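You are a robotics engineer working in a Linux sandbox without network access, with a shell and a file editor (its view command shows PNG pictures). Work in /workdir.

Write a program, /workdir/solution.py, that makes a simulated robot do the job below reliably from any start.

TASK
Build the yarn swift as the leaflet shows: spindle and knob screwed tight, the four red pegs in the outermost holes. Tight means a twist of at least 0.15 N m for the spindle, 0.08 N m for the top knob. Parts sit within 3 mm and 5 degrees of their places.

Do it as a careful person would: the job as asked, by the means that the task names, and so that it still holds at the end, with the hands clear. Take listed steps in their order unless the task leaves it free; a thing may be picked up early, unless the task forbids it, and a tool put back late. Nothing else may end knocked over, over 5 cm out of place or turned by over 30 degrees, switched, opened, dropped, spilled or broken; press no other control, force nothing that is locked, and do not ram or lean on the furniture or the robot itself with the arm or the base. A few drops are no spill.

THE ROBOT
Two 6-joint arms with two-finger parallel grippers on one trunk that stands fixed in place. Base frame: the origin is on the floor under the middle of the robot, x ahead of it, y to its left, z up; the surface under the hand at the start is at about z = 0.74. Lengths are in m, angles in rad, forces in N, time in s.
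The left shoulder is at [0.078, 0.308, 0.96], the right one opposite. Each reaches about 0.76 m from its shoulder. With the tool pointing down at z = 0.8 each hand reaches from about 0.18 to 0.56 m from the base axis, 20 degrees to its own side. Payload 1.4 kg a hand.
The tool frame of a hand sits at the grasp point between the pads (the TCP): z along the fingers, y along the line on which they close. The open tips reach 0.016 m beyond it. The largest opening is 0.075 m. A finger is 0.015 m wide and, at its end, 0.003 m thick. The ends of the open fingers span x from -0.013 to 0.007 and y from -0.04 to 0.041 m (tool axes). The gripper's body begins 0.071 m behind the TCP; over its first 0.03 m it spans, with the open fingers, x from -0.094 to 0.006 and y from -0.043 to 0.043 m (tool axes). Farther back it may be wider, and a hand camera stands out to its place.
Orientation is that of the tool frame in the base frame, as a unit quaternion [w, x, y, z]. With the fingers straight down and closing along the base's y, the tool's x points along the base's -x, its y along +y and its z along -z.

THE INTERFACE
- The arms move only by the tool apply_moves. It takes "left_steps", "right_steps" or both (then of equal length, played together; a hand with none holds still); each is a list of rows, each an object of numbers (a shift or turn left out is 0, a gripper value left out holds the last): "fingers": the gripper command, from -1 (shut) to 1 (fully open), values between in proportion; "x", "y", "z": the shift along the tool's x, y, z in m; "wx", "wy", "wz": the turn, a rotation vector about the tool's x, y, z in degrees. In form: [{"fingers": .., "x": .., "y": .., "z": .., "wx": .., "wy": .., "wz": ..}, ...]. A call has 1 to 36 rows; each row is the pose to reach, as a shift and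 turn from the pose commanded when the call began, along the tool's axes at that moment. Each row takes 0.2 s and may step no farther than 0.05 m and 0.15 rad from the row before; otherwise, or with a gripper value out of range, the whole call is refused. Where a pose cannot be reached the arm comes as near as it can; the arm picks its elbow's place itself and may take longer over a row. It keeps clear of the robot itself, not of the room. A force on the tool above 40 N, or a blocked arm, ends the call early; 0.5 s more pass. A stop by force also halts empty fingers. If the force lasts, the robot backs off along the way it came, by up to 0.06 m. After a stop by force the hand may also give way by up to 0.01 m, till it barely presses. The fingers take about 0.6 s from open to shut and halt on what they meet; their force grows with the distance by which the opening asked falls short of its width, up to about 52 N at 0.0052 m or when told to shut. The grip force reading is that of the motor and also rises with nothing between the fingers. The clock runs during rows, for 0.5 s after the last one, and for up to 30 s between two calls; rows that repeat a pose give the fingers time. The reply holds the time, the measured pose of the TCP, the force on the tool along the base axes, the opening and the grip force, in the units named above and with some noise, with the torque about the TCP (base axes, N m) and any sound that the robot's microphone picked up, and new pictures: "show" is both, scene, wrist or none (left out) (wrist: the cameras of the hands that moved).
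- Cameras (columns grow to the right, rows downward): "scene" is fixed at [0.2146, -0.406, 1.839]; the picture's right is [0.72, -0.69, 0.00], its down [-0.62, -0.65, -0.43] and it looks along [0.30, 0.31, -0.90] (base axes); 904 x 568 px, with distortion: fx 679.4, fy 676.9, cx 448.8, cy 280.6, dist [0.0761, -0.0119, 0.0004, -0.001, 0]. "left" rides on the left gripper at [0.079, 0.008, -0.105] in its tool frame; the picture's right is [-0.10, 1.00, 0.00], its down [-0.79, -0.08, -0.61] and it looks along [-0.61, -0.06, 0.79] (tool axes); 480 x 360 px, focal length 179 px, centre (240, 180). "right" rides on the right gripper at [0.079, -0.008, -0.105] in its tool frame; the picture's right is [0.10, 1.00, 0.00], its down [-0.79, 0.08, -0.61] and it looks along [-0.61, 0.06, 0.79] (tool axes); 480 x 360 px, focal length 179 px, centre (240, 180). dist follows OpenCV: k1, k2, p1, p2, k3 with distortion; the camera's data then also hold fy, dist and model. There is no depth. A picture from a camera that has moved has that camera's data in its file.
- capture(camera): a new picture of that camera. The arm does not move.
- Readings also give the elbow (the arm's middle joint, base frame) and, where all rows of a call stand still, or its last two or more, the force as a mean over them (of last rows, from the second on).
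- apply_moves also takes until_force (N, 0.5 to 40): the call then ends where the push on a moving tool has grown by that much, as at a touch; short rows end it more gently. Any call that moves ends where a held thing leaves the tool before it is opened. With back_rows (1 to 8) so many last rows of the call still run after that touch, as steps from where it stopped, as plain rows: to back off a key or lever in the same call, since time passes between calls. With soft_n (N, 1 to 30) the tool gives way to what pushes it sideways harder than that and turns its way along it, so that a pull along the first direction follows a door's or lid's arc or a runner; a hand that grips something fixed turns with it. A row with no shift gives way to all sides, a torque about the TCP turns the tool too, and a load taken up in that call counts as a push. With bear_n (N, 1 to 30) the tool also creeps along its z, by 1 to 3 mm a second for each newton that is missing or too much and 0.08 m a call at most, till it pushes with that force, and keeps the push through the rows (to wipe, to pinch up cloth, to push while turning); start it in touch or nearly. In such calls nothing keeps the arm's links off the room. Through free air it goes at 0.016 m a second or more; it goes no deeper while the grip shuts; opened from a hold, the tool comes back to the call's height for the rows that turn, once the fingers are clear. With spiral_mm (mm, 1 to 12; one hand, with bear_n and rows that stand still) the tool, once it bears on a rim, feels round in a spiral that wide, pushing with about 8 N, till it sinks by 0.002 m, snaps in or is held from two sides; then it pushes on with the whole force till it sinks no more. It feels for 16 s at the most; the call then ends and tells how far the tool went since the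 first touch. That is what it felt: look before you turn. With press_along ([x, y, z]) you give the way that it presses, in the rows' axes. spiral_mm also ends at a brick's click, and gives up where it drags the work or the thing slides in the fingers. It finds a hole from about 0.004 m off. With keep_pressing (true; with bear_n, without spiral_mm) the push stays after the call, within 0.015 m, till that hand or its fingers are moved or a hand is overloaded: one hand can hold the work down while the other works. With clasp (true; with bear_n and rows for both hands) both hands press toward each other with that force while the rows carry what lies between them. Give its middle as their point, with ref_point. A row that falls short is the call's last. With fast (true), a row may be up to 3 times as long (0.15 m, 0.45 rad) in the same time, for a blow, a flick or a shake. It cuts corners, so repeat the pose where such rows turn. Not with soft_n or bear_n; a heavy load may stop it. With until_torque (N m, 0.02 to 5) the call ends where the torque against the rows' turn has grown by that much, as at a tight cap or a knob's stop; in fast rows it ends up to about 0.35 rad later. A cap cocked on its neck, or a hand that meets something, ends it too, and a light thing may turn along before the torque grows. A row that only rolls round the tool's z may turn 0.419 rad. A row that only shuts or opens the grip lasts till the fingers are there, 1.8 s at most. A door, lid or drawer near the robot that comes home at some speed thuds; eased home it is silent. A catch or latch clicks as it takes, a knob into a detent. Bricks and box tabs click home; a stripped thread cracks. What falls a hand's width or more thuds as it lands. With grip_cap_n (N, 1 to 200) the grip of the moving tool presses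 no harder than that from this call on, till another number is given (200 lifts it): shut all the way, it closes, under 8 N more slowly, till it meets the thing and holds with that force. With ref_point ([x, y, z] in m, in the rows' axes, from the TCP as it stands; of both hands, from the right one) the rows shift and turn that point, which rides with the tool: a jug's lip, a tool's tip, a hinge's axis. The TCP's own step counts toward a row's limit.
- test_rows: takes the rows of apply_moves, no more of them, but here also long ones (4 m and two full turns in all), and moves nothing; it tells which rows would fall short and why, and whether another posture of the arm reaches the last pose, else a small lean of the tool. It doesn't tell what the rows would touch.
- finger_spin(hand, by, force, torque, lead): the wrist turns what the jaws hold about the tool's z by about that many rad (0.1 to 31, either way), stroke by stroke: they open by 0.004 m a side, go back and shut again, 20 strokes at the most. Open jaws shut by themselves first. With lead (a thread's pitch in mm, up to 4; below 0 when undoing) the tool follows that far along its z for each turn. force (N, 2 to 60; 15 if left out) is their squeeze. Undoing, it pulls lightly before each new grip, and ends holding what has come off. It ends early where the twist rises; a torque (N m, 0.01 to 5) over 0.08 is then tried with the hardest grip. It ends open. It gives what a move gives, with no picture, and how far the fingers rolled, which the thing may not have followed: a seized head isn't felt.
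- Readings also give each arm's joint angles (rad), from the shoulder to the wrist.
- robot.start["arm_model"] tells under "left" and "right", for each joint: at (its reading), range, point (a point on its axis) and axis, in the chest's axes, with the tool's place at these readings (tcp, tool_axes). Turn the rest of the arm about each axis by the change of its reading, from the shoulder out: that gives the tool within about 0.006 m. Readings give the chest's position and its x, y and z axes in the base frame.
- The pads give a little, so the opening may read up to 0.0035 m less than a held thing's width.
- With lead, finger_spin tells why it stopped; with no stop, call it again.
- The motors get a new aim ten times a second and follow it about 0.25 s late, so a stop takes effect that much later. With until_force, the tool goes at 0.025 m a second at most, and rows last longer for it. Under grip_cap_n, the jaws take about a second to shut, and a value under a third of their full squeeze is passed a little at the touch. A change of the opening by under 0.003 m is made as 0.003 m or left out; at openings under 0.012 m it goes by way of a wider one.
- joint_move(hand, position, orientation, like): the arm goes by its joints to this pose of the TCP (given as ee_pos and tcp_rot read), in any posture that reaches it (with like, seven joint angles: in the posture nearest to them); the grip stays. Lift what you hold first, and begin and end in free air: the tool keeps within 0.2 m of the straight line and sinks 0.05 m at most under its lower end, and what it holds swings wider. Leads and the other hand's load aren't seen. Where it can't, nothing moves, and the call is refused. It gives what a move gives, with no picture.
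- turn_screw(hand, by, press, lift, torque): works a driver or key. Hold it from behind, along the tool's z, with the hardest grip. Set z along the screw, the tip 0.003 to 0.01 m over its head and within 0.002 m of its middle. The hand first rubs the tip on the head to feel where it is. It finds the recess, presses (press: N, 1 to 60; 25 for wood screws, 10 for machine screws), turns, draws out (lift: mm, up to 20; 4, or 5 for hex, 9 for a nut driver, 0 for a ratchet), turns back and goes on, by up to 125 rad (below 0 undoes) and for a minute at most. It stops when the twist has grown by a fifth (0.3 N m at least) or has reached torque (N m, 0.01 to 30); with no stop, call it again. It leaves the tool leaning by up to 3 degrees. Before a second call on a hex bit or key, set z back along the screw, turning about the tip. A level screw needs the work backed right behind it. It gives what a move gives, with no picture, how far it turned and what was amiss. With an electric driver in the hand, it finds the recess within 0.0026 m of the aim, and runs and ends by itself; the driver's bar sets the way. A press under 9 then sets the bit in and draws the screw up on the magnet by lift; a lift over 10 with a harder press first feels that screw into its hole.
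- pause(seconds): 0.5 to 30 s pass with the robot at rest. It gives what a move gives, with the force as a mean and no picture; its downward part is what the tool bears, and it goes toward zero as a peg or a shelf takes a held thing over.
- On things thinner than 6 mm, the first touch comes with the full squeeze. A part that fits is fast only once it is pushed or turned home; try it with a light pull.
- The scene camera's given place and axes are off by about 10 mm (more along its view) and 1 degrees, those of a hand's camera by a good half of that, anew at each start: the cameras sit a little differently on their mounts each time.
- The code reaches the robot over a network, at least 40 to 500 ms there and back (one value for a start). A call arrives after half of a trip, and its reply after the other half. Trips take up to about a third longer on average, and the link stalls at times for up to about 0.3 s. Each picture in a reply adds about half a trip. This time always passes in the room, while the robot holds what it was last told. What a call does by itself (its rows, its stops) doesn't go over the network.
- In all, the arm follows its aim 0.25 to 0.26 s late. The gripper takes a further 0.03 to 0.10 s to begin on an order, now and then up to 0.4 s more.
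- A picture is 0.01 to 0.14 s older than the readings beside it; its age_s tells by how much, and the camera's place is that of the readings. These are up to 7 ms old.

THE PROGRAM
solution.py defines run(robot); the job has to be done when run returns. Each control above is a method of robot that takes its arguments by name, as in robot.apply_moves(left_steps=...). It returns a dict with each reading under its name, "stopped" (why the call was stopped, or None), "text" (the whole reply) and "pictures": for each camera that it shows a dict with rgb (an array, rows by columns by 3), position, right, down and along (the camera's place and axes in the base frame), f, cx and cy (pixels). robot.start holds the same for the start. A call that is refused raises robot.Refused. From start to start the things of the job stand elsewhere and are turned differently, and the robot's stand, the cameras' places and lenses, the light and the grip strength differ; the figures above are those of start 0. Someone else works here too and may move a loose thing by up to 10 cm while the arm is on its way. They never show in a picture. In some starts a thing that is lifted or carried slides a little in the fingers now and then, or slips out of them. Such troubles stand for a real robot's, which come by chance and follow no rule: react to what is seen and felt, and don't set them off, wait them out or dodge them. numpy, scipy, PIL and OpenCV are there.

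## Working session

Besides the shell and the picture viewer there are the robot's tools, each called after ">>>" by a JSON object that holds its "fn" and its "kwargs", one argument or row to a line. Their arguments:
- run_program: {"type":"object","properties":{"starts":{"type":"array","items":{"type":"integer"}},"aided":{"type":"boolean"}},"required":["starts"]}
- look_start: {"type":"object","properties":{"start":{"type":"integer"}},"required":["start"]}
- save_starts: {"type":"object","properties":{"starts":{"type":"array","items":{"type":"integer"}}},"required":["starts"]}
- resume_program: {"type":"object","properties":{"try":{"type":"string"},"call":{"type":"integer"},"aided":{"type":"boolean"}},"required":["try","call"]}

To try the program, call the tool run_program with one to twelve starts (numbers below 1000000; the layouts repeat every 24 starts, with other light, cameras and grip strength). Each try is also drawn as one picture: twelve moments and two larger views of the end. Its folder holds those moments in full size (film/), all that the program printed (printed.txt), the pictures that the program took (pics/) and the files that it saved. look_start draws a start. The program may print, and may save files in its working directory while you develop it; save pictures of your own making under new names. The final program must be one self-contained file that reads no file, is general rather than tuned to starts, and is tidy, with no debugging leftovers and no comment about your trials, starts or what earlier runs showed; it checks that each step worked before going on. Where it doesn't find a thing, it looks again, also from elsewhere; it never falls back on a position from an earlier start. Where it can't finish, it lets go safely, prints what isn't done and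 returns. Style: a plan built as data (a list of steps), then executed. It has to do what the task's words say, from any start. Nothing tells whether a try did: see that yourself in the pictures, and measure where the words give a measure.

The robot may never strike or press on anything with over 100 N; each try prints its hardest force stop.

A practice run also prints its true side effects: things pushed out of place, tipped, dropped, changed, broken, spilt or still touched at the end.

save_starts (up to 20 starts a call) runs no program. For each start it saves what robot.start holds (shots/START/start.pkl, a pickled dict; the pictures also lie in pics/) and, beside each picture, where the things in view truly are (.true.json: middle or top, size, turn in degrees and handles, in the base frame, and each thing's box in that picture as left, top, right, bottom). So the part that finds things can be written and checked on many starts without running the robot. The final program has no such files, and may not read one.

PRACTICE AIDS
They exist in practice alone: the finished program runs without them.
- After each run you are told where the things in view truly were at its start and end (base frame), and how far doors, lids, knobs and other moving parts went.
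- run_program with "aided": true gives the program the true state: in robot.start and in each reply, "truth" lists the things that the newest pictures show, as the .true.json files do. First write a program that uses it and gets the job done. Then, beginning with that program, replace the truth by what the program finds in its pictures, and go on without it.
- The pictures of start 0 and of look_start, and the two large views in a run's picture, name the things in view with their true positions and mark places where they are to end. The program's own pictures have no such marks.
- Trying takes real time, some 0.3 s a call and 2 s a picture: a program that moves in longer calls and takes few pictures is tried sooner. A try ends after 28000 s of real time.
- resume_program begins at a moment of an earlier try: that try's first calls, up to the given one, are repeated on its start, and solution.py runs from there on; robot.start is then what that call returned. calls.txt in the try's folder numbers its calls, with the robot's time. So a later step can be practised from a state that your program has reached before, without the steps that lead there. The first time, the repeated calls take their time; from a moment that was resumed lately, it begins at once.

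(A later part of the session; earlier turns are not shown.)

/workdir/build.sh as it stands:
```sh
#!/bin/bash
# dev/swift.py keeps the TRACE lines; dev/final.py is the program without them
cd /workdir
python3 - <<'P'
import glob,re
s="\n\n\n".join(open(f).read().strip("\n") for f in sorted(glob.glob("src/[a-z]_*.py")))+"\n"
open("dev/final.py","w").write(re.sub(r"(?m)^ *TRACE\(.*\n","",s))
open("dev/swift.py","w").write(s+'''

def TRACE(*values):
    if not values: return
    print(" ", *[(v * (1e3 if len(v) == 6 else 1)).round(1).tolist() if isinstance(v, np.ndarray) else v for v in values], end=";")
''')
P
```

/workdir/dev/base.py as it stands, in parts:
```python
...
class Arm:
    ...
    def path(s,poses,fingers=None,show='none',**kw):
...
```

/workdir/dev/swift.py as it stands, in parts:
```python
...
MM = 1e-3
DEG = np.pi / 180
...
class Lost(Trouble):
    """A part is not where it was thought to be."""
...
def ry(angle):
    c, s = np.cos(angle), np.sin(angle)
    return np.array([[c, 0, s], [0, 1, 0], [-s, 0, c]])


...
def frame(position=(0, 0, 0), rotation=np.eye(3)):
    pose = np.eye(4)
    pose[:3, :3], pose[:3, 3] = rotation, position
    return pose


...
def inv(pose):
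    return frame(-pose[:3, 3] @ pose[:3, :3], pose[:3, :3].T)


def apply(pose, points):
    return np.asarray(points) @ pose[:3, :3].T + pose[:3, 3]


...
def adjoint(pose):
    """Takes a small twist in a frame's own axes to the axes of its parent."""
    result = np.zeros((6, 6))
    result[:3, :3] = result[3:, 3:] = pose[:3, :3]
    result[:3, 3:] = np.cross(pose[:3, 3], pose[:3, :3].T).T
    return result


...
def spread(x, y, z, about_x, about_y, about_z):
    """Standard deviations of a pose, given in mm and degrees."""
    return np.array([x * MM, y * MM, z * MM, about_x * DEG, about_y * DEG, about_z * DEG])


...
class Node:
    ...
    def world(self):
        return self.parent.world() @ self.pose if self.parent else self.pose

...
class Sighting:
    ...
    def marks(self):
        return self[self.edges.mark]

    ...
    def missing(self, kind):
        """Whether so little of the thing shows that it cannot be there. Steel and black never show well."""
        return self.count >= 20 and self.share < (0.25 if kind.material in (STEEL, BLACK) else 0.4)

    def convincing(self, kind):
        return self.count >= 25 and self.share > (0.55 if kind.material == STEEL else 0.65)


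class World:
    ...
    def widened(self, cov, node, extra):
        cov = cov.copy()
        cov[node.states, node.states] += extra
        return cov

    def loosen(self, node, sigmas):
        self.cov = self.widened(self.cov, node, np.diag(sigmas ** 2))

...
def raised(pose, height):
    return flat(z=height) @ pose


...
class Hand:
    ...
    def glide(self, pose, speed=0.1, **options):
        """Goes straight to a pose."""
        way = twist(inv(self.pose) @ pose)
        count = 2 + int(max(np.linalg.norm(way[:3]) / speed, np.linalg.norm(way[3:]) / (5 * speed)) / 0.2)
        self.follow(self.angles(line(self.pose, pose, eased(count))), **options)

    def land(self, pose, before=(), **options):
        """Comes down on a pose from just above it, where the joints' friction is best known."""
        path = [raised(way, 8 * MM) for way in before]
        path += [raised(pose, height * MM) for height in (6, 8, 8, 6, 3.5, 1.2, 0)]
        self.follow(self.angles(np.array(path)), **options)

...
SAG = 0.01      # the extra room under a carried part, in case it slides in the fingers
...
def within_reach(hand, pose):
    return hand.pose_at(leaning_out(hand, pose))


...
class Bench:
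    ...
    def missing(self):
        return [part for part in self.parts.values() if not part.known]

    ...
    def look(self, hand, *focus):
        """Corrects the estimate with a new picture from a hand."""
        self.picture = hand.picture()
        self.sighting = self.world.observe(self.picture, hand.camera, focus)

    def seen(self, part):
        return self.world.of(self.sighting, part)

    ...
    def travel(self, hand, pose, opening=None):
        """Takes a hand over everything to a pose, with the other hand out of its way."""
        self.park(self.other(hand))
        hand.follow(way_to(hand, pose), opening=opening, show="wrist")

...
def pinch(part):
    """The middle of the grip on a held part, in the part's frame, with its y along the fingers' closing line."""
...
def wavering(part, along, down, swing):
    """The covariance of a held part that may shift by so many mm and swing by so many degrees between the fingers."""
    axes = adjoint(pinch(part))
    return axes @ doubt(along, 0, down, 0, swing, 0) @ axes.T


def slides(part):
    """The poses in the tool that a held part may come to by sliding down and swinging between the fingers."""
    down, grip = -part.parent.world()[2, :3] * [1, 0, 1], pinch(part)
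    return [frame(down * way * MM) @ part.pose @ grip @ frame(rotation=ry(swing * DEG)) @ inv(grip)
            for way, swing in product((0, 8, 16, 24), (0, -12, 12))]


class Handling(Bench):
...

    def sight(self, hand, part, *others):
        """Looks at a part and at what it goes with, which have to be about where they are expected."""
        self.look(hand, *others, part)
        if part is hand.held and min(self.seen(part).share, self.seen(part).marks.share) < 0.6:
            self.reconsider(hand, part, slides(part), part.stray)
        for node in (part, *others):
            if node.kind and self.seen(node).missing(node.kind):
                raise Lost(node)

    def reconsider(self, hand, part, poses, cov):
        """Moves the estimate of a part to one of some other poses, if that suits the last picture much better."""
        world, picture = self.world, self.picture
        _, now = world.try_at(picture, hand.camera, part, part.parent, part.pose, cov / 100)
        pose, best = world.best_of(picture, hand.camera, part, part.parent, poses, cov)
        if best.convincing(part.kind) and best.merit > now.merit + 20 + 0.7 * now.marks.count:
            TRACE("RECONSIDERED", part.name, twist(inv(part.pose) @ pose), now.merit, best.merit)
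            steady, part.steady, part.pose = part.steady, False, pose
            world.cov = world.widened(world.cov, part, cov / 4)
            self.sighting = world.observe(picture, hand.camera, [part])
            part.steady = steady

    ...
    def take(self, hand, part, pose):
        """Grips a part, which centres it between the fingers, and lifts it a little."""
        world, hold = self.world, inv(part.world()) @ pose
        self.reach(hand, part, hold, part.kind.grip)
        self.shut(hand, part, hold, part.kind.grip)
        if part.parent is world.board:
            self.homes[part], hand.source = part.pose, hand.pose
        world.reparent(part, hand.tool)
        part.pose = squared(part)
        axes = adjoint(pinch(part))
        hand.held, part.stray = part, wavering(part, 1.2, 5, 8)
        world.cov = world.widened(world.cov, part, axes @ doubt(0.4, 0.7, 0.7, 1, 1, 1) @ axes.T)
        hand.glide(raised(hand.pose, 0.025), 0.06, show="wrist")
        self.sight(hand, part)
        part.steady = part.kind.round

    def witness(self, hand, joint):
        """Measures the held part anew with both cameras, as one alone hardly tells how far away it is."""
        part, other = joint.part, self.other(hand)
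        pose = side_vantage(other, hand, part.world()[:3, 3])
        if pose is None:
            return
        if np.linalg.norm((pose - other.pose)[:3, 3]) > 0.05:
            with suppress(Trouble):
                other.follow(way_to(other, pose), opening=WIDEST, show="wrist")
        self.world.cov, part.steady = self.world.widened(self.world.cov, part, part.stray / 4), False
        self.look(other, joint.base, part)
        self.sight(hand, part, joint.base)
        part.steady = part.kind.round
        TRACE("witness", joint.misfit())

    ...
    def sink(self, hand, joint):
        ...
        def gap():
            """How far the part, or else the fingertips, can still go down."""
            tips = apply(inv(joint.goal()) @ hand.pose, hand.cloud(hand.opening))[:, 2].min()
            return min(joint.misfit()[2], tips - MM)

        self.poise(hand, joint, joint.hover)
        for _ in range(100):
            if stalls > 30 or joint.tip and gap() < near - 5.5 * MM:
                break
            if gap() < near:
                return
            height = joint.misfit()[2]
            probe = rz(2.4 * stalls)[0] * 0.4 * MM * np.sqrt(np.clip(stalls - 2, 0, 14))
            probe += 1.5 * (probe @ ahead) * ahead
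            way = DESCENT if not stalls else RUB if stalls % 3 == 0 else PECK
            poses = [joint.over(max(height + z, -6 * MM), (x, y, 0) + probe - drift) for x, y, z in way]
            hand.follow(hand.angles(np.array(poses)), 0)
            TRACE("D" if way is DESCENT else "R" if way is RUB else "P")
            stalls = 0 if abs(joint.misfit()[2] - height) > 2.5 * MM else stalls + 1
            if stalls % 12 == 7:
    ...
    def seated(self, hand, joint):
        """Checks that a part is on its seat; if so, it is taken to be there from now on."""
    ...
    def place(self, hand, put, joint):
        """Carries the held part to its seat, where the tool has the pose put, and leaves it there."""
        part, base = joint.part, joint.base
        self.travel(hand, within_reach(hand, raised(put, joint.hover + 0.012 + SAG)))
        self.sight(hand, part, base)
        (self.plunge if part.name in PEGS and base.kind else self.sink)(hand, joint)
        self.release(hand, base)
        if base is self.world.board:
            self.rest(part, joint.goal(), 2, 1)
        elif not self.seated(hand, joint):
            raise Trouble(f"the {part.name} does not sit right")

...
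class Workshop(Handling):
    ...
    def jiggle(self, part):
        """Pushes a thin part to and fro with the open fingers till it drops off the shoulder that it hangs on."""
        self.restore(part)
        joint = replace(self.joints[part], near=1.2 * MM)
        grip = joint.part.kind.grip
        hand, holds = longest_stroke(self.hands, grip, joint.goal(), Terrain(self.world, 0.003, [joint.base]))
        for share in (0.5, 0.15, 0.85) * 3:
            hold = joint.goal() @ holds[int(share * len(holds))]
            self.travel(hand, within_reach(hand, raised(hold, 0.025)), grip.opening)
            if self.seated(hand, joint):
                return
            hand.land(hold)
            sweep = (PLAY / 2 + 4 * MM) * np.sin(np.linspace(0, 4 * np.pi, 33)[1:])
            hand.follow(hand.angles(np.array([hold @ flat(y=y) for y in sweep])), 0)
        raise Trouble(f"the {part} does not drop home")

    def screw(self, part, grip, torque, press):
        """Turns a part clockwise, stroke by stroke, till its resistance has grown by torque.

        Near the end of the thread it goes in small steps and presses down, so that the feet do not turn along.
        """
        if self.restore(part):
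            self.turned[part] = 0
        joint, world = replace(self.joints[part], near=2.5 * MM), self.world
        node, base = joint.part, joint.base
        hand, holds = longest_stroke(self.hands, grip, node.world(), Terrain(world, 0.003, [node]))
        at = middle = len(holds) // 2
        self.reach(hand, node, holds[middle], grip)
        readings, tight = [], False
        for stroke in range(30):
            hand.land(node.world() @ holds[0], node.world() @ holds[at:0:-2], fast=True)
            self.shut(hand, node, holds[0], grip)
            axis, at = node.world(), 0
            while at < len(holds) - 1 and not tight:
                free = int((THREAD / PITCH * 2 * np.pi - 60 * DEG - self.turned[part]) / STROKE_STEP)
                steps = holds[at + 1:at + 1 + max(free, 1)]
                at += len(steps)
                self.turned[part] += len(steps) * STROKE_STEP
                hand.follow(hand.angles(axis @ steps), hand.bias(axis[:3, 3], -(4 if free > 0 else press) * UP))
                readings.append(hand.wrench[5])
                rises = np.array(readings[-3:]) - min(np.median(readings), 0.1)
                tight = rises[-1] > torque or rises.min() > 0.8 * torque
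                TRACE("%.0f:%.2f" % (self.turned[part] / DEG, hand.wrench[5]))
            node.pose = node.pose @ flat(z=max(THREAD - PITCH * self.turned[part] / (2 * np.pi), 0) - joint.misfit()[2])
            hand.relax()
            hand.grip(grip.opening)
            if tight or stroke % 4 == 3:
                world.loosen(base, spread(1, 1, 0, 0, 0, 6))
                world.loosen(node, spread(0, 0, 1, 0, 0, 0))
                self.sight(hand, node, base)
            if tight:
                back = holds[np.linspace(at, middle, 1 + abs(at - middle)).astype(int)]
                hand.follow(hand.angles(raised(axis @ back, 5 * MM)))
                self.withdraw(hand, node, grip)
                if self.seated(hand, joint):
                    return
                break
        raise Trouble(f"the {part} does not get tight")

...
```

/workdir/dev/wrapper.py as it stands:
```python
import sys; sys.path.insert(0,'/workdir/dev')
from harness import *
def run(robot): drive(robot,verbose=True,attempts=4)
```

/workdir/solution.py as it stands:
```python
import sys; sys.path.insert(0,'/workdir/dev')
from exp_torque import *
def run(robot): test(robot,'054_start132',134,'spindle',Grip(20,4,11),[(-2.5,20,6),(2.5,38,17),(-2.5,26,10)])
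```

```bash
cd /workdir; sed -n 150,566p src/c_vision.py
```

```text
    by_shade = ramp(change[..., 0] * np.sign(expected[:, :1]), 0.08, 0.3)
    by_any = ramp(np.linalg.norm(change, axis=2), 0.15, 0.5)
    gleam = (materials == SHEEN).any(0) & (materials == STEEL).any(0)
    loose = np.isin(materials, (UNKNOWN, STEEL, SHEEN, WHITE)).any(0) & ~gleam
    plain = np.isin(materials, (HOLE, GRIPPER)).any(0) | (hue[:, 0] < 0.1)
    strength = np.select([(loose | plain & (abs(expected[:, 0]) < 0.35))[:, None], plain[:, None]],
                         [by_any, by_shade], by_hue)
    strongest = cv2.dilate(here, np.ones((1, 9)))
    return places, strength * ((here >= before) & (here > after)) * ramp(here / (strongest + 1e-6), 0.4, 0.9)


# ---------------------------------------------------------------------------------------------
# The estimate of the world
# ---------------------------------------------------------------------------------------------

class Node:
    """A frame with a pose in its parent. Its error, a twist in its own axes, is part of the filter."""

    def __init__(self, name, parent, pose, shape=None, kind=None):
        self.name, self.parent, self.pose, self.kind = name, parent, pose, kind
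        self.shape = kind.shape if kind else shape
        self.states = None
        self.stray = None       # how it may get displaced unnoticed, as a covariance
        self.play = None        # how far it may wander from one picture to the next, as standard deviations
        self.steady = False     # whether pictures serve only to tell that it has not strayed
        self.known = True

    def world(self):
        return self.parent.world() @ self.pose if self.parent else self.pose

    def under(self, node):
        return self is node or self.parent is not None and self.parent.under(node)

    def found(self):
        return self.known and (self.parent is None or self.parent.found())

    def motions(self):
        return adjoint(self.world())

    def correct(self, step):
        self.pose = self.pose @ nudge(step)


class Tool(Node):
    """A tool frame at the end of joints whose readings are off by a lasting and a passing error."""
    OFFSETS = np.array([0.012, 0.01, 0.01, 0.04, 0.035, 0.035])
    WOBBLE = np.array([0.004, 0.003, 0.003, 0.005, 0.004, 0.004])

    def __init__(self, side, parent, angles):
        super().__init__(side, parent, None, PALM)
        self.angles, self.errors = angles, np.zeros(12)
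        self.errors[3] = 0.05
        self.correct(0)

    def offsets(self):
        return self.errors[:6] + self.errors[6:]

    def motions(self):
        return np.tile(adjoint(self.parent.world()) @ self.screws, 2)

    def correct(self, step):
        self.errors = self.errors + step
        self.pose, self.screws = forward(self.name, self.angles + self.offsets())


class Sighting:
    """The edge points of a thing that a picture should show, and those of them that it does."""

    def __init__(self, edges, hits):
        self.edges, self.hits, self.count = edges, hits, len(hits)
        self.share = hits.mean() if self.count else 0.0
        self.score = self.count * (2 * self.share - 1)

    def __getitem__(self, chosen):
        return Sighting(self.edges[chosen], self.hits[chosen])

    @property
    def marks(self):
        return self[self.edges.mark]

    @property
    def merit(self):
        return self.score + 2 * self.marks.score

    def missing(self, kind):
        """Whether so little of the thing shows that it cannot be there. Steel and black never show well."""
        return self.count >= 20 and self.share < (0.25 if kind.material in (STEEL, BLACK) else 0.4)

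    def convincing(self, kind):
        return self.count >= 25 and self.share > (0.55 if kind.material == STEEL else 0.65)


class World:
    """Where everything is, in the frame of the work board: the origin lies in the middle of its top."""

    def __init__(self):
        self.nodes, self.cov = [], np.zeros((0, 0))
        self.board = self.add(Node("board", None, np.eye(4), BOARD))
        self.table = self.add(Node("table", self.board, np.eye(4), TABLE_TOP))
        self.holders = [self.add(Node(name, self.board, *holder)) for name, holder in HOLDERS.items()]
        self.trunk = self.add(Node("trunk", None, flat(-0.43, -0.06, -0.748)), spread(60, 100, 3, 0.1, 0.1, 2.5))

    def add(self, node, sigmas=None):
        self.nodes.append(node)
        if sigmas is not None:
            node.states = slice(len(self.cov), len(self.cov) + len(sigmas))
            self.cov = np.pad(self.cov, (0, len(sigmas)))
            self.loosen(node, sigmas)
        return node

    def bodies(self):
        return [node for node in self.nodes if node.shape and node.found()]

    def memory(self):
        return self.cov.copy(), [dict(vars(node)) for node in self.nodes]

    def recall(self, memory):
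        self.cov = memory[0].copy()
        for node, state in zip(self.nodes, memory[1]):
            vars(node).update(state)

    def jacobian(self, node):
        """The twist of a node for each state of the filter."""
        result = np.zeros((6, len(self.cov)))
        while node:
            if node.states:
                result[:, node.states] = node.motions()
            node = node.parent
        return result

    def correct(self, step):
        for node in self.nodes:
            if node.states:
                node.correct(step[node.states])

    def widened(self, cov, node, extra):
        cov = cov.copy()
        cov[node.states, node.states] += extra
        return cov

    def loosen(self, node, sigmas):
        self.cov = self.widened(self.cov, node, np.diag(sigmas ** 2))

    def reset(self, node, parent, pose, sigmas):
        """Forgets what was known of a node and puts it somewhere anew."""
        node.parent, node.pose, node.known, node.steady, node.play = parent, pose, True, False, None
        self.cov[node.states] = self.cov[:, node.states] = 0
        self.loosen(node, sigmas)

    def reparent(self, node, parent):
        """Lets a node move with another parent from now on."""
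        change = np.eye(len(self.cov))
        change[node.states] = adjoint(inv(node.world())) @ (self.jacobian(node) - self.jacobian(parent))
        self.cov = change @ self.cov @ change.T
        node.parent, node.pose, node.steady, node.play = parent, inv(parent.world()) @ node.world(), False, None

    def relative(self, node, other, axes):
        """The twist of node against other, in the frame axes, for each state of the filter."""
        return adjoint(inv(axes)) @ (self.jacobian(node) - self.jacobian(other))

    def inform(self, slopes, misses, sigmas):
        """A Kalman update with something that is known apart from the pictures."""
        gain = np.linalg.solve(slopes @ self.cov @ slopes.T + np.diag(np.square(sigmas)), slopes @ self.cov).T
        self.correct(gain @ misses)
        self.cov = self.cov - gain @ slopes @ self.cov

    def move(self, tool, angles):
        """Takes new joint readings; the passing errors change the more, the farther the arm went."""
        passing = slice(tool.states.start + 6, tool.states.stop)
        kept = np.exp(-abs(angles - tool.angles).max() / 0.25)
        self.cov[passing] *= kept
        self.cov[:, passing] *= kept
        self.cov[passing, passing] += np.diag(tool.WOBBLE ** 2 * (1.2 - kept ** 2))
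        tool.angles = angles
        tool.correct(np.r_[np.zeros(6), (kept - 1) * tool.errors[6:]])

    def cast(self, view, rays, bodies):
        """What the rays of a camera at view meet first: depth, material, normal and the node's number."""
        depth, material = np.full(len(rays), np.inf), np.zeros(len(rays), int)
        normal, owner = np.zeros(rays.shape), np.full(len(rays), -1)
        for node in bodies:
            pose = node.world()
            seen = inv(view) @ pose
            corners = apply(seen, node.shape.corners)
            bounds = corners[:, :2] / np.maximum(corners[:, 2:], 1e-4)
            near = np.flatnonzero(((rays[:, :2] >= bounds.min(0)) & (rays[:, :2] <= bounds.max(0))).all(1))
            if len(near) and corners[:, 2].max() > 0:
                found = node.shape.cast(inv(seen)[:3, 3], rays[near] @ seen[:3, :3])
                first = found[0] < depth[near]
                hit = near[first]
                depth[hit], material[hit], owner[hit] = found[0][first], found[1][first], self.nodes.index(node)
                normal[hit] = found[2][first] @ pose[:3, :3].T
        return depth, material, normal, owner

    def outlines(self, picture, view, nodes):
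        """Evenly spaced points on the edges of the nodes that fall into the picture."""
        rows = [np.zeros((0, 9))]
        for node in nodes:
            seen = inv(view) @ node.world()
            own, steps, lines = node.shape.edges(inv(seen)[:3, 3])
            points = apply(seen, own)
            pixels = picture.project(points)
            mark = abs(unit(steps)[:, 0]) < 0.9
            steps = picture.project(points + steps @ seen[:3, :3].T) - pixels
            spacing = 6 if node is self.board else 1.5 if node.shape.corners.max() < 0.1 else 3
            passed = np.cumsum(np.minimum(np.linalg.norm(steps, axis=1) / spacing, 1)).astype(int)
            kept = (np.diff(passed, prepend=0) > 0) & picture.holds(pixels) & (points[:, 2] > 0.02)
            number = self.nodes.index(node)
            rows.append(np.c_[points, unit(steps[:, ::-1]) * [-1, 1], own[:, 0], mark, 0 * lines + number,
                              lines + 1000 * number][kept])
        rows = np.vstack(rows)
        return rows[:, :3], rows[:, 3:5], rows[:, 5], rows[:, 6] > 0, *rows[:, 7:].astype(int).T

    def edges(self, picture, camera, nodes, reach=10):
        """The edges of the nodes that the camera should see, matched with the picture."""
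        view = camera.world()
        points, normals, along, mark, owner, lines = self.outlines(picture, view, nodes)
        pixels = picture.project(points)
        rays = picture.rays(np.vstack([pixels + k * normals for k in (-2.6, -0.5, 0, 0.5, 2.6)]))
        depth, material, facing, met = (values.reshape(5, len(points), *values.shape[1:])
                                        for values in self.cast(view, rays, self.bodies()))
        own, side = met == owner, facing[..., 2] < 0.6
        alike = (material[:, None] == material) & ((facing[:, None] * facing).sum(-1) > 0.5 * np.isfinite(depth) - 0.01)
        crowded = ~(alike[0, 1] & alike[3, 4])
        border = material[1] != material[3]
        fringe = border & (own[[1, 3]] & side[[1, 3]] & own[[0, 4]] & ~side[[0, 4]]).any(0)
        grounded = border & (own[[0, 4]] & side[[0, 4]] & (depth[[4, 0]] < depth[2] + 0.008)).any(0)
        outline = (own | (depth > points[:, 2] - 0.005)).all(0) & (material[0] != material[4]) & ~fringe
        crease = own.all(0) & ~border & ~crowded & (material[0] != BRASS)
        kept = (depth[2] > points[:, 2] - MM) & own[[1, 3]].any(0) & ~alike[1, 3] & (outline | crease)
        if not kept.any():
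            return Edges.none(len(self.cov))
        noise = np.where(crowded | grounded | (material == STEEL).any(0), 0.55, 0.25)[kept]
        points, pixels, normals, along, mark, crease, owner, lines = (
            values[kept] for values in (points, pixels, normals, along, mark, crease, owner, lines))
        material, sides = material[[0, 4]][:, kept], side[[0, 4]][:, kept]
        noise[owner == self.nodes.index(self.board)] = 0.6
        _, line, counts = np.unique(lines, return_inverse=True, return_counts=True)
        pull = np.c_[normals, -(normals * points[:, :2]).sum(1) / points[:, 2]] * picture.focal / points[:, 2:]
        pull, slopes = np.c_[pull, np.cross(points, pull)], np.zeros((len(points), len(self.cov)))
        for number in np.unique(owner):
            slopes[owner == number] = pull[owner == number] @ self.relative(self.nodes[number], camera, view)
        weight = 1 / (noise ** 2 * (1 + 0.12 * counts[line]))
        return Edges(owner, along, mark, crease, pixels, normals, slopes, noise, weight,
                     *scan(picture, pixels, normals, material, sides, reach))

    def locate(self, picture, camera, nodes):
        """Brings the camera's pose near enough to the truth that single edges can be told apart."""
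        def agreement():
            edges = self.edges(picture, camera, nodes)
            return edges.confirmed(edges.search(self.cov, np.zeros(len(self.cov)))[0]).mean() if len(edges) > 60 else 1

        before, memory = agreement(), self.memory()
        for sigma in (0.004, 0.012, 0.03) if before < 0.7 else ():
            self.loosen(camera.parent, np.repeat([0, sigma], 6))
            self.adjust(picture, camera, nodes, self.cov, (30, 12))
            if agreement() > max(before + 0.15, 0.65):
                return
            self.recall(memory)

    def observe(self, picture, camera, focus=()):
        """Corrects the estimate with a picture, and tells how well each part in it was seen."""
        nodes = [self.board, *self.holders] + [node for node in self.bodies() if node.kind]
        for node in nodes:
            if node.play is not None:
                self.loosen(node, node.play)
        self.locate(picture, camera, [node for node in nodes if node.under(self.board)])
        edges = self.edges(picture, camera, nodes)
        prior, strayed = self.cov, set()
        step = still = np.zeros(len(prior))

        def members(node, apart):
            inner = [other for other in apart if other.under(node) and other is not node]
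            return np.isin(edges.owner, [number for number, other in enumerate(self.nodes)
                                         if other.under(node) and not any(map(other.under, inner))])

        used = members(self.board, focus)
        if used.any():
            step, _ = edges[used].search(prior, step)
        step, cov = edges[used].solve(prior, still, step)
        movable = [node for node in nodes if node in focus or node.stray is not None]
        for node in sorted(movable, key=lambda node: not any(map(node.under, focus))):
            chosen = members(node, movable)
            part = edges[chosen]
            if len(part) < 10 or used[chosen].all() and (len(part) < 30 or part.confirmed(step).mean() > 0.6):
                continue
            near, score = part.search(cov, step)
            if node.stray is not None:
                wider, better = part.search(self.widened(cov, node, node.stray), near)
                if better > score + 3 + 0.1 * len(part) and part.confirmed(wider).mean() > 0.5:
                    prior, near = self.widened(prior, node, node.stray), wider
                    strayed.add(node)
            if node in strayed or not node.steady:
                used |= chosen
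                step, cov = edges[used].solve(prior, still, near)
        self.correct(step)
        if len(edges) and abs(edges.slopes @ step).max() > 1:
            edges = self.edges(picture, camera, nodes, reach=3)
            idle = [number for number, node in enumerate(self.nodes) if node.steady and node not in strayed]
            step, cov = edges[~np.isin(edges.owner, idle)].solve(prior, step, still)
            self.correct(step)
        self.cov = cov
        TRACE(*["STRAYED " + node.name for node in strayed])
        return Sighting(edges, edges.confirmed(step))[~edges.crease]

    def of(self, sighting, node):
        """The share of a sighting that belongs to a node and to what sits on it."""
        numbers = [number for number, other in enumerate(self.nodes) if other.under(node)]
        return sighting[np.isin(sighting.edges.owner, numbers)]

    def adjust(self, picture, camera, nodes, cov, reaches):
        """Fits the edges of some nodes alone, from afar; returns the covariance after it."""
        gone = step = np.zeros(len(cov))
        for reach in reaches:
            edges = self.edges(picture, camera, nodes, reach)
            if len(edges) < 10:
                return cov, Sighting(edges, np.zeros(len(edges)))
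            step = edges.search(cov * (reach / reaches[0]) ** 2, 0 * step)[0] if reach > 3 else 0 * step
            step, after = edges.solve(cov, gone, step)
            self.correct(step)
            gone = gone + step
        return after, Sighting(edges, edges.confirmed(step))

    def register(self, picture, camera):
        """Finds the board in a picture, from any first guess; tells whether that has worked."""
        memory = self.memory()
        for _ in range(5):
            self.frame_board(picture, camera)
            self.cov, seen = self.adjust(picture, camera, [self.board], self.cov, (8, 3))
            TRACE("register", seen.count, round(seen.share, 2))
            if seen.count >= 25 and seen.share > 0.6:
                return True
            self.recall(memory)
        return False

    def frame_board(self, picture, camera):
        """Lays the board's outline roughly on the border between the felt and the table."""
        view = camera.world()
        pixels = RANDOM.uniform(0, picture.size - 1, (4000, 2))
        green, tells = (lookup(image, pixels[None])[0] for image in picture.likeness(TABLE))
        rays = picture.rays(pixels)
        free = np.isinf(self.cast(view, rays, [node for node in self.bodies() if not node.under(self.board)])[0])
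        kept = free & (tells > 0.9) & (rays @ view[2, :3] < -0.45)
        rays, green = rays[kept], green[kept]
        slopes = self.relative(camera, self.board, view)
        prior = slopes @ self.cov @ slopes.T
        mean, scatter = np.zeros(6), prior
        for soft in np.geomspace(0.02, 0.002, 16):
            trials = RANDOM.multivariate_normal(mean, scatter, 300)
            eyes = apply(view, trials[:, :3])[:, :, None]
            aims = view[:3, :3] @ Rotation.from_rotvec(trials[:, 3:]).as_matrix() @ rays.T
            spots = eyes - aims * eyes[:, 2:] / np.minimum(aims[:, 2:], -0.05)
            beyond = np.maximum(abs(spots[:, 0]) - BOARD_X, abs(spots[:, 1]) - BOARD_Y)
            inside = ramp(beyond, soft, -soft)
            scores = (inside * (0.5 - 2 * green) + (1 - inside) * (2 * green - 1) * ramp(beyond, 0.04, 0.025)).sum(1)
            elite = trials[np.argsort((trials @ np.linalg.inv(prior) * trials).sum(1) - scores)[:30]]
            scatter = 0.3 * scatter + 0.7 * (elite - mean).T @ (elite - mean) / len(elite)
            mean = elite.mean(0)
        self.inform(slopes, mean, spread(5, 5, 5, 0.8, 0.8, 0.8))

    def lying(self, x, y, yaw=0.0):
        """The pose of a thing that rests at this place on the board, or on the table beside it."""
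        beside = abs(x) > BOARD_X or abs(y) > BOARD_Y
        return flat(x, y, -BOARD_THICKNESS * beside, yaw)

    def candidates(self, picture, camera, node):
        """Places on the board where a patch of the node's colour and size shows, the best first."""
        kind = node.kind
        cell = max(3, kind.length / 70) * MM
        xs, ys = np.arange(-0.215, 0.28, cell), np.arange(-0.56, 0.5, cell)
        grid = np.stack(np.meshgrid(xs, ys, [kind.level * MM], indexing="ij"), -1)[:, :, 0]
        pixels = picture.project(apply(inv(camera.world()), grid))
        shown = picture.holds(pixels, 1)
        others = [other for other in self.bodies() if other not in (node, self.board, self.table)]
        shown[shown] = np.isinf(self.cast(camera.world(), picture.rays(pixels[shown]), others)[0])
        like, tells = (lookup(image, pixels) for image in picture.likeness(kind.material))
        tells = tells * shown
        half = int((kind.length / 2 + 18) * MM / cell)
        u, v = np.mgrid[-half:half + 1, -half:half + 1] * cell / MM

        def mean(weights):
            kernel = (weights / weights.sum()).astype(np.float32)
            total, seen = (cv2.filter2D(image, -1, kernel, borderType=cv2.BORDER_CONSTANT)
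                           for image in (like * tells, tells))
            return total / np.maximum(seen, 0.01), seen

        best, turn = np.zeros(shown.shape), np.zeros(shown.shape)
        for yaw in [0] if kind.round else np.arange(0, np.pi, 16 / kind.length):
            along, across = u * np.cos(yaw) + v * np.sin(yaw), v * np.cos(yaw) - u * np.sin(yaw)
            if kind.round:
                beyond, weight = np.hypot(u, v) - kind.width / 2, 1.0
                sectors = [np.cos(np.arctan2(v, u) - angle) > 0.7 for angle in np.arange(0, 360, 60) * DEG]
            else:
                beyond = np.maximum(abs(along) - kind.length / 2, abs(across) - kind.width / 2)
                weight, sectors = 1.0 + 4 * (abs(along) > kind.length / 2 - 15), [True]
            inner, seen = mean(weight * (beyond < -1))
            outer = np.sort([mean(weight * sector * (beyond > 3) * (beyond < 14))[0] for sector in sectors], 0)
            score = (inner - outer[len(outer) // 2:].mean(0)) * ramp(seen, 0.4, 0.75)
            turn[score > best], best = yaw, np.maximum(best, score)
        peaks = np.argwhere((best > 0.15) & (best == cv2.dilate(best, np.ones((11, 11)))))
        peaks = sorted(map(tuple, peaks), key=lambda peak: -best[peak])[:6]
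        return [self.lying(*grid[peak][:2], turn[peak]) for peak in peaks]

    def try_at(self, picture, camera, node, parent, pose, cov, shape=None):
        """Fits a node with what sits on it near a pose, and changes nothing; returns its pose and sighting."""
        memory = self.memory()
        node.parent, node.pose, node.known, node.shape = parent, pose, True, shape or node.shape
        nodes = [other for other in self.bodies() if other.under(node)]
        _, seen = self.adjust(picture, camera, nodes, self.widened(0 * self.cov, node, cov), (10, 5, 3))
        pose = node.pose
        self.recall(memory)
        return pose, seen

    def best_of(self, picture, camera, node, parent, poses, cov):
        """The best of the fits near several poses."""
        fits = [self.try_at(picture, camera, node, parent, pose, cov) for pose in poses]
        return max(fits, key=lambda fit: fit[1].merit)
```

```bash
cd /workdir; cp -r src tmp/src_053; grep -n "STROKE_STEP" src/*.py | head -3; python3 - <<'P'
import sys; sys.path.insert(0,'dev'); from rep import rep
rep('''    return [frame(down * way * MM) @ part.pose @ grip @ frame(rotation=ry(swing * DEG)) @ inv(grip)
            for way, swing in product((0, 8, 16, 24), (0, -12, 12))]
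''','''    return [frame(down * way * MM) @ part.pose @ grip @ frame(rotation=ry(swing * DEG)) @ inv(grip)
            for way, swing in product((0, 8, 16, 24), [0] if part.kind.round else [0, -12, 12]) if way or swing]
''')
rep('''    def sight(self, hand, part, *others):
        """Looks at a part and at what it goes with, which have to be about where they are expected."""
        self.look(hand, *others, part)
        if part is hand.held and min(self.seen(part).share, self.seen(part).marks.share) < 0.6:
            self.reconsider(hand, part, slides(part), part.stray)
        for node in (part, *others):
            if node.kind and self.seen(node).missing(node.kind):
                raise Lost(node)
''','''    def expect(self, *nodes):
        """Checks that the last picture shows these parts about where they are thought to be."""
        for node in nodes:
            if node.kind and self.seen(node).missing(node.kind):
                raise Lost(node)

    def sight(self, hand, part, *others):
        """Looks at a part and at what it goes with; whatever of them is not in the fingers has to show."""
        self.look(hand, *others, part)
        self.expect(*[node for node in (part, *others) if node is not hand.held])

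    def review(self, hand, *others):
        """Looks at a part that has been carried: it may have slid or swung in the fingers on the way."""
        part = hand.held
        part.stray = wavering(part, 1.2, 5, 8)
        self.look(hand, *others, part)
        if min(self.seen(part).share, self.seen(part).marks.share) < 0.6:
            self.reconsider(hand, part, slides(part), part.stray)
        self.expect(part, *others)
        part.stray = wavering(part, 1.2, 5, 3 if part.kind.round else 8)
''')
rep('''        if best.convincing(part.kind) and best.merit > now.merit + 20 + 0.7 * now.marks.count:
''','''        apart = abs(apply(pose, part.shape.corners) - apply(part.pose, part.shape.corners)).max() > 5 * MM
        if apart and best.convincing(part.kind) and best.merit > now.merit + 20 + 0.7 * now.marks.count:
''')
rep('''        axes = adjoint(pinch(part))
        hand.held, part.stray = part, wavering(part, 1.2, 5, 8)
        world.cov''','''        hand.held, axes = part, adjoint(pinch(part))
        world.cov''')
rep('''        hand.glide(raised(hand.pose, 0.025), 0.06, show="wrist")
        self.sight(hand, part)
''','''        hand.glide(raised(hand.pose, 0.025), 0.06, show="wrist")
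        self.review(hand)
''')
rep('''        self.world.cov, part.steady = self.world.widened(self.world.cov, part, part.stray / 4), False
''','''        self.world.cov, part.steady = self.world.widened(self.world.cov, part, wavering(part, 0.6, 2.5, 4)), False
''')
rep('''        self.travel(hand, within_reach(hand, raised(put, joint.hover + 0.012 + SAG)))
        self.sight(hand, part, base)
''','''        self.travel(hand, within_reach(hand, raised(put, joint.hover + 0.012 + SAG)))
        self.review(hand, base)
''')
rep('''            if gap() < near:
                return
''','''            if gap() < near + 3.5 * MM * (stalls > 1 and not joint.tip):
                return
''')
rep('''        """Pushes a thin part to and fro with the open fingers till it drops off the shoulder that it hangs on."""''',
'''        """Pushes a thin part to and fro with the open fingers, three ways at least, till it lies flat on its seat."""''')
rep('''        for share in (0.5, 0.15, 0.85) * 3:
''','''        for done, share in enumerate((0.5, 0.15, 0.85) * 4):
''')
rep('''            if self.seated(hand, joint):
                return
            hand.land(hold)
''','''            if self.seated(hand, joint) and done >= 3:
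                return
            hand.land(hold)
''')
rep('''        readings, tight = [], False
        for stroke in range(30):
''','''        readings, stops = [], 0
        for _ in range(30):
''')
rep('''            while at < len(holds) - 1 and not tight:''','''            while at < len(holds) - 1 and stops < 2:''')
rep('''                tight = rises[-1] > torque or rises.min() > 0.8 * torque
''','''                stops += rises[-1] > torque or rises.min() > 0.8 * torque
''')
rep('''            if tight or stroke % 4 == 3:
                world.loosen(base, spread(1, 1, 0, 0, 0, 6))
                world.loosen(node, spread(0, 0, 1, 0, 0, 0))
                self.sight(hand, node, base)
            if tight:
''','''            world.loosen(base, spread(1, 1, 0, 0, 0, 6 if stops else 4))
            world.loosen(node, spread(0, 0, 1 if stops else 0.5, 0, 0, 0))
            self.sight(hand, node, base)
            if stops == 2:
''')
rep('''        """Turns a part clockwise, stroke by stroke, till its resistance has grown by torque.
''','''        """Turns a part clockwise, stroke by stroke, till its resistance has twice been felt to have grown by torque.
''')
P
./build.sh; python3 dev/lint.py; cp dev/wrapper.py solution.py; grep -n "witness" src/*.py
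```

```text
src/e_planning.py:8:STROKE_STEP = 7 * DEG
src/e_planning.py:201:        holds = np.array([flat(yaw=heading + step * STROKE_STEP) for step in range(14, -15, -1)]) @ holding(grip, lean)
src/h_steps.py:82:                free = int((THREAD / PITCH * 2 * np.pi - 60 * DEG - self.turned[part]) / STROKE_STEP)
2104 lines
src/g_skills.py:117:    def witness(self, hand, joint):
src/g_skills.py:130:        TRACE("witness", joint.misfit())
src/g_skills.py:190:                self.witness(hand, joint)
src/g_skills.py:205:                self.witness(hand, joint)
```

```bash
cd /workdir; python3 - <<'P'
import sys; sys.path.insert(0,'dev'); from rep import rep
rep('''self.world.widened(self.world.cov, part, wavering(part, 0.6, 2.5, 4)), False''','''self.world.widened(self.world.cov, part, part.stray / 4), False''')
rep('''        self.expect(part, *others)
        part.stray = wavering(part, 1.2, 5, 3 if part.kind.round else 8)
''','''        self.expect(part, *others)
''')
rep('''        drift, stalls = np.zeros(3), 0
''','''        drift, stalls = np.zeros(3), 0
        joint.part.stray = wavering(joint.part, 1.2, 5, 3 if joint.part.kind.round else 8)
''')
rep('''        part.stray = wavering(part, 2, 0, 4)
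''','''        part.stray = wavering(part, 2, 0, 3)
''')
P
./build.sh; python3 dev/lint.py; cp dev/wrapper.py solution.py
```

```text
2104 lines
```

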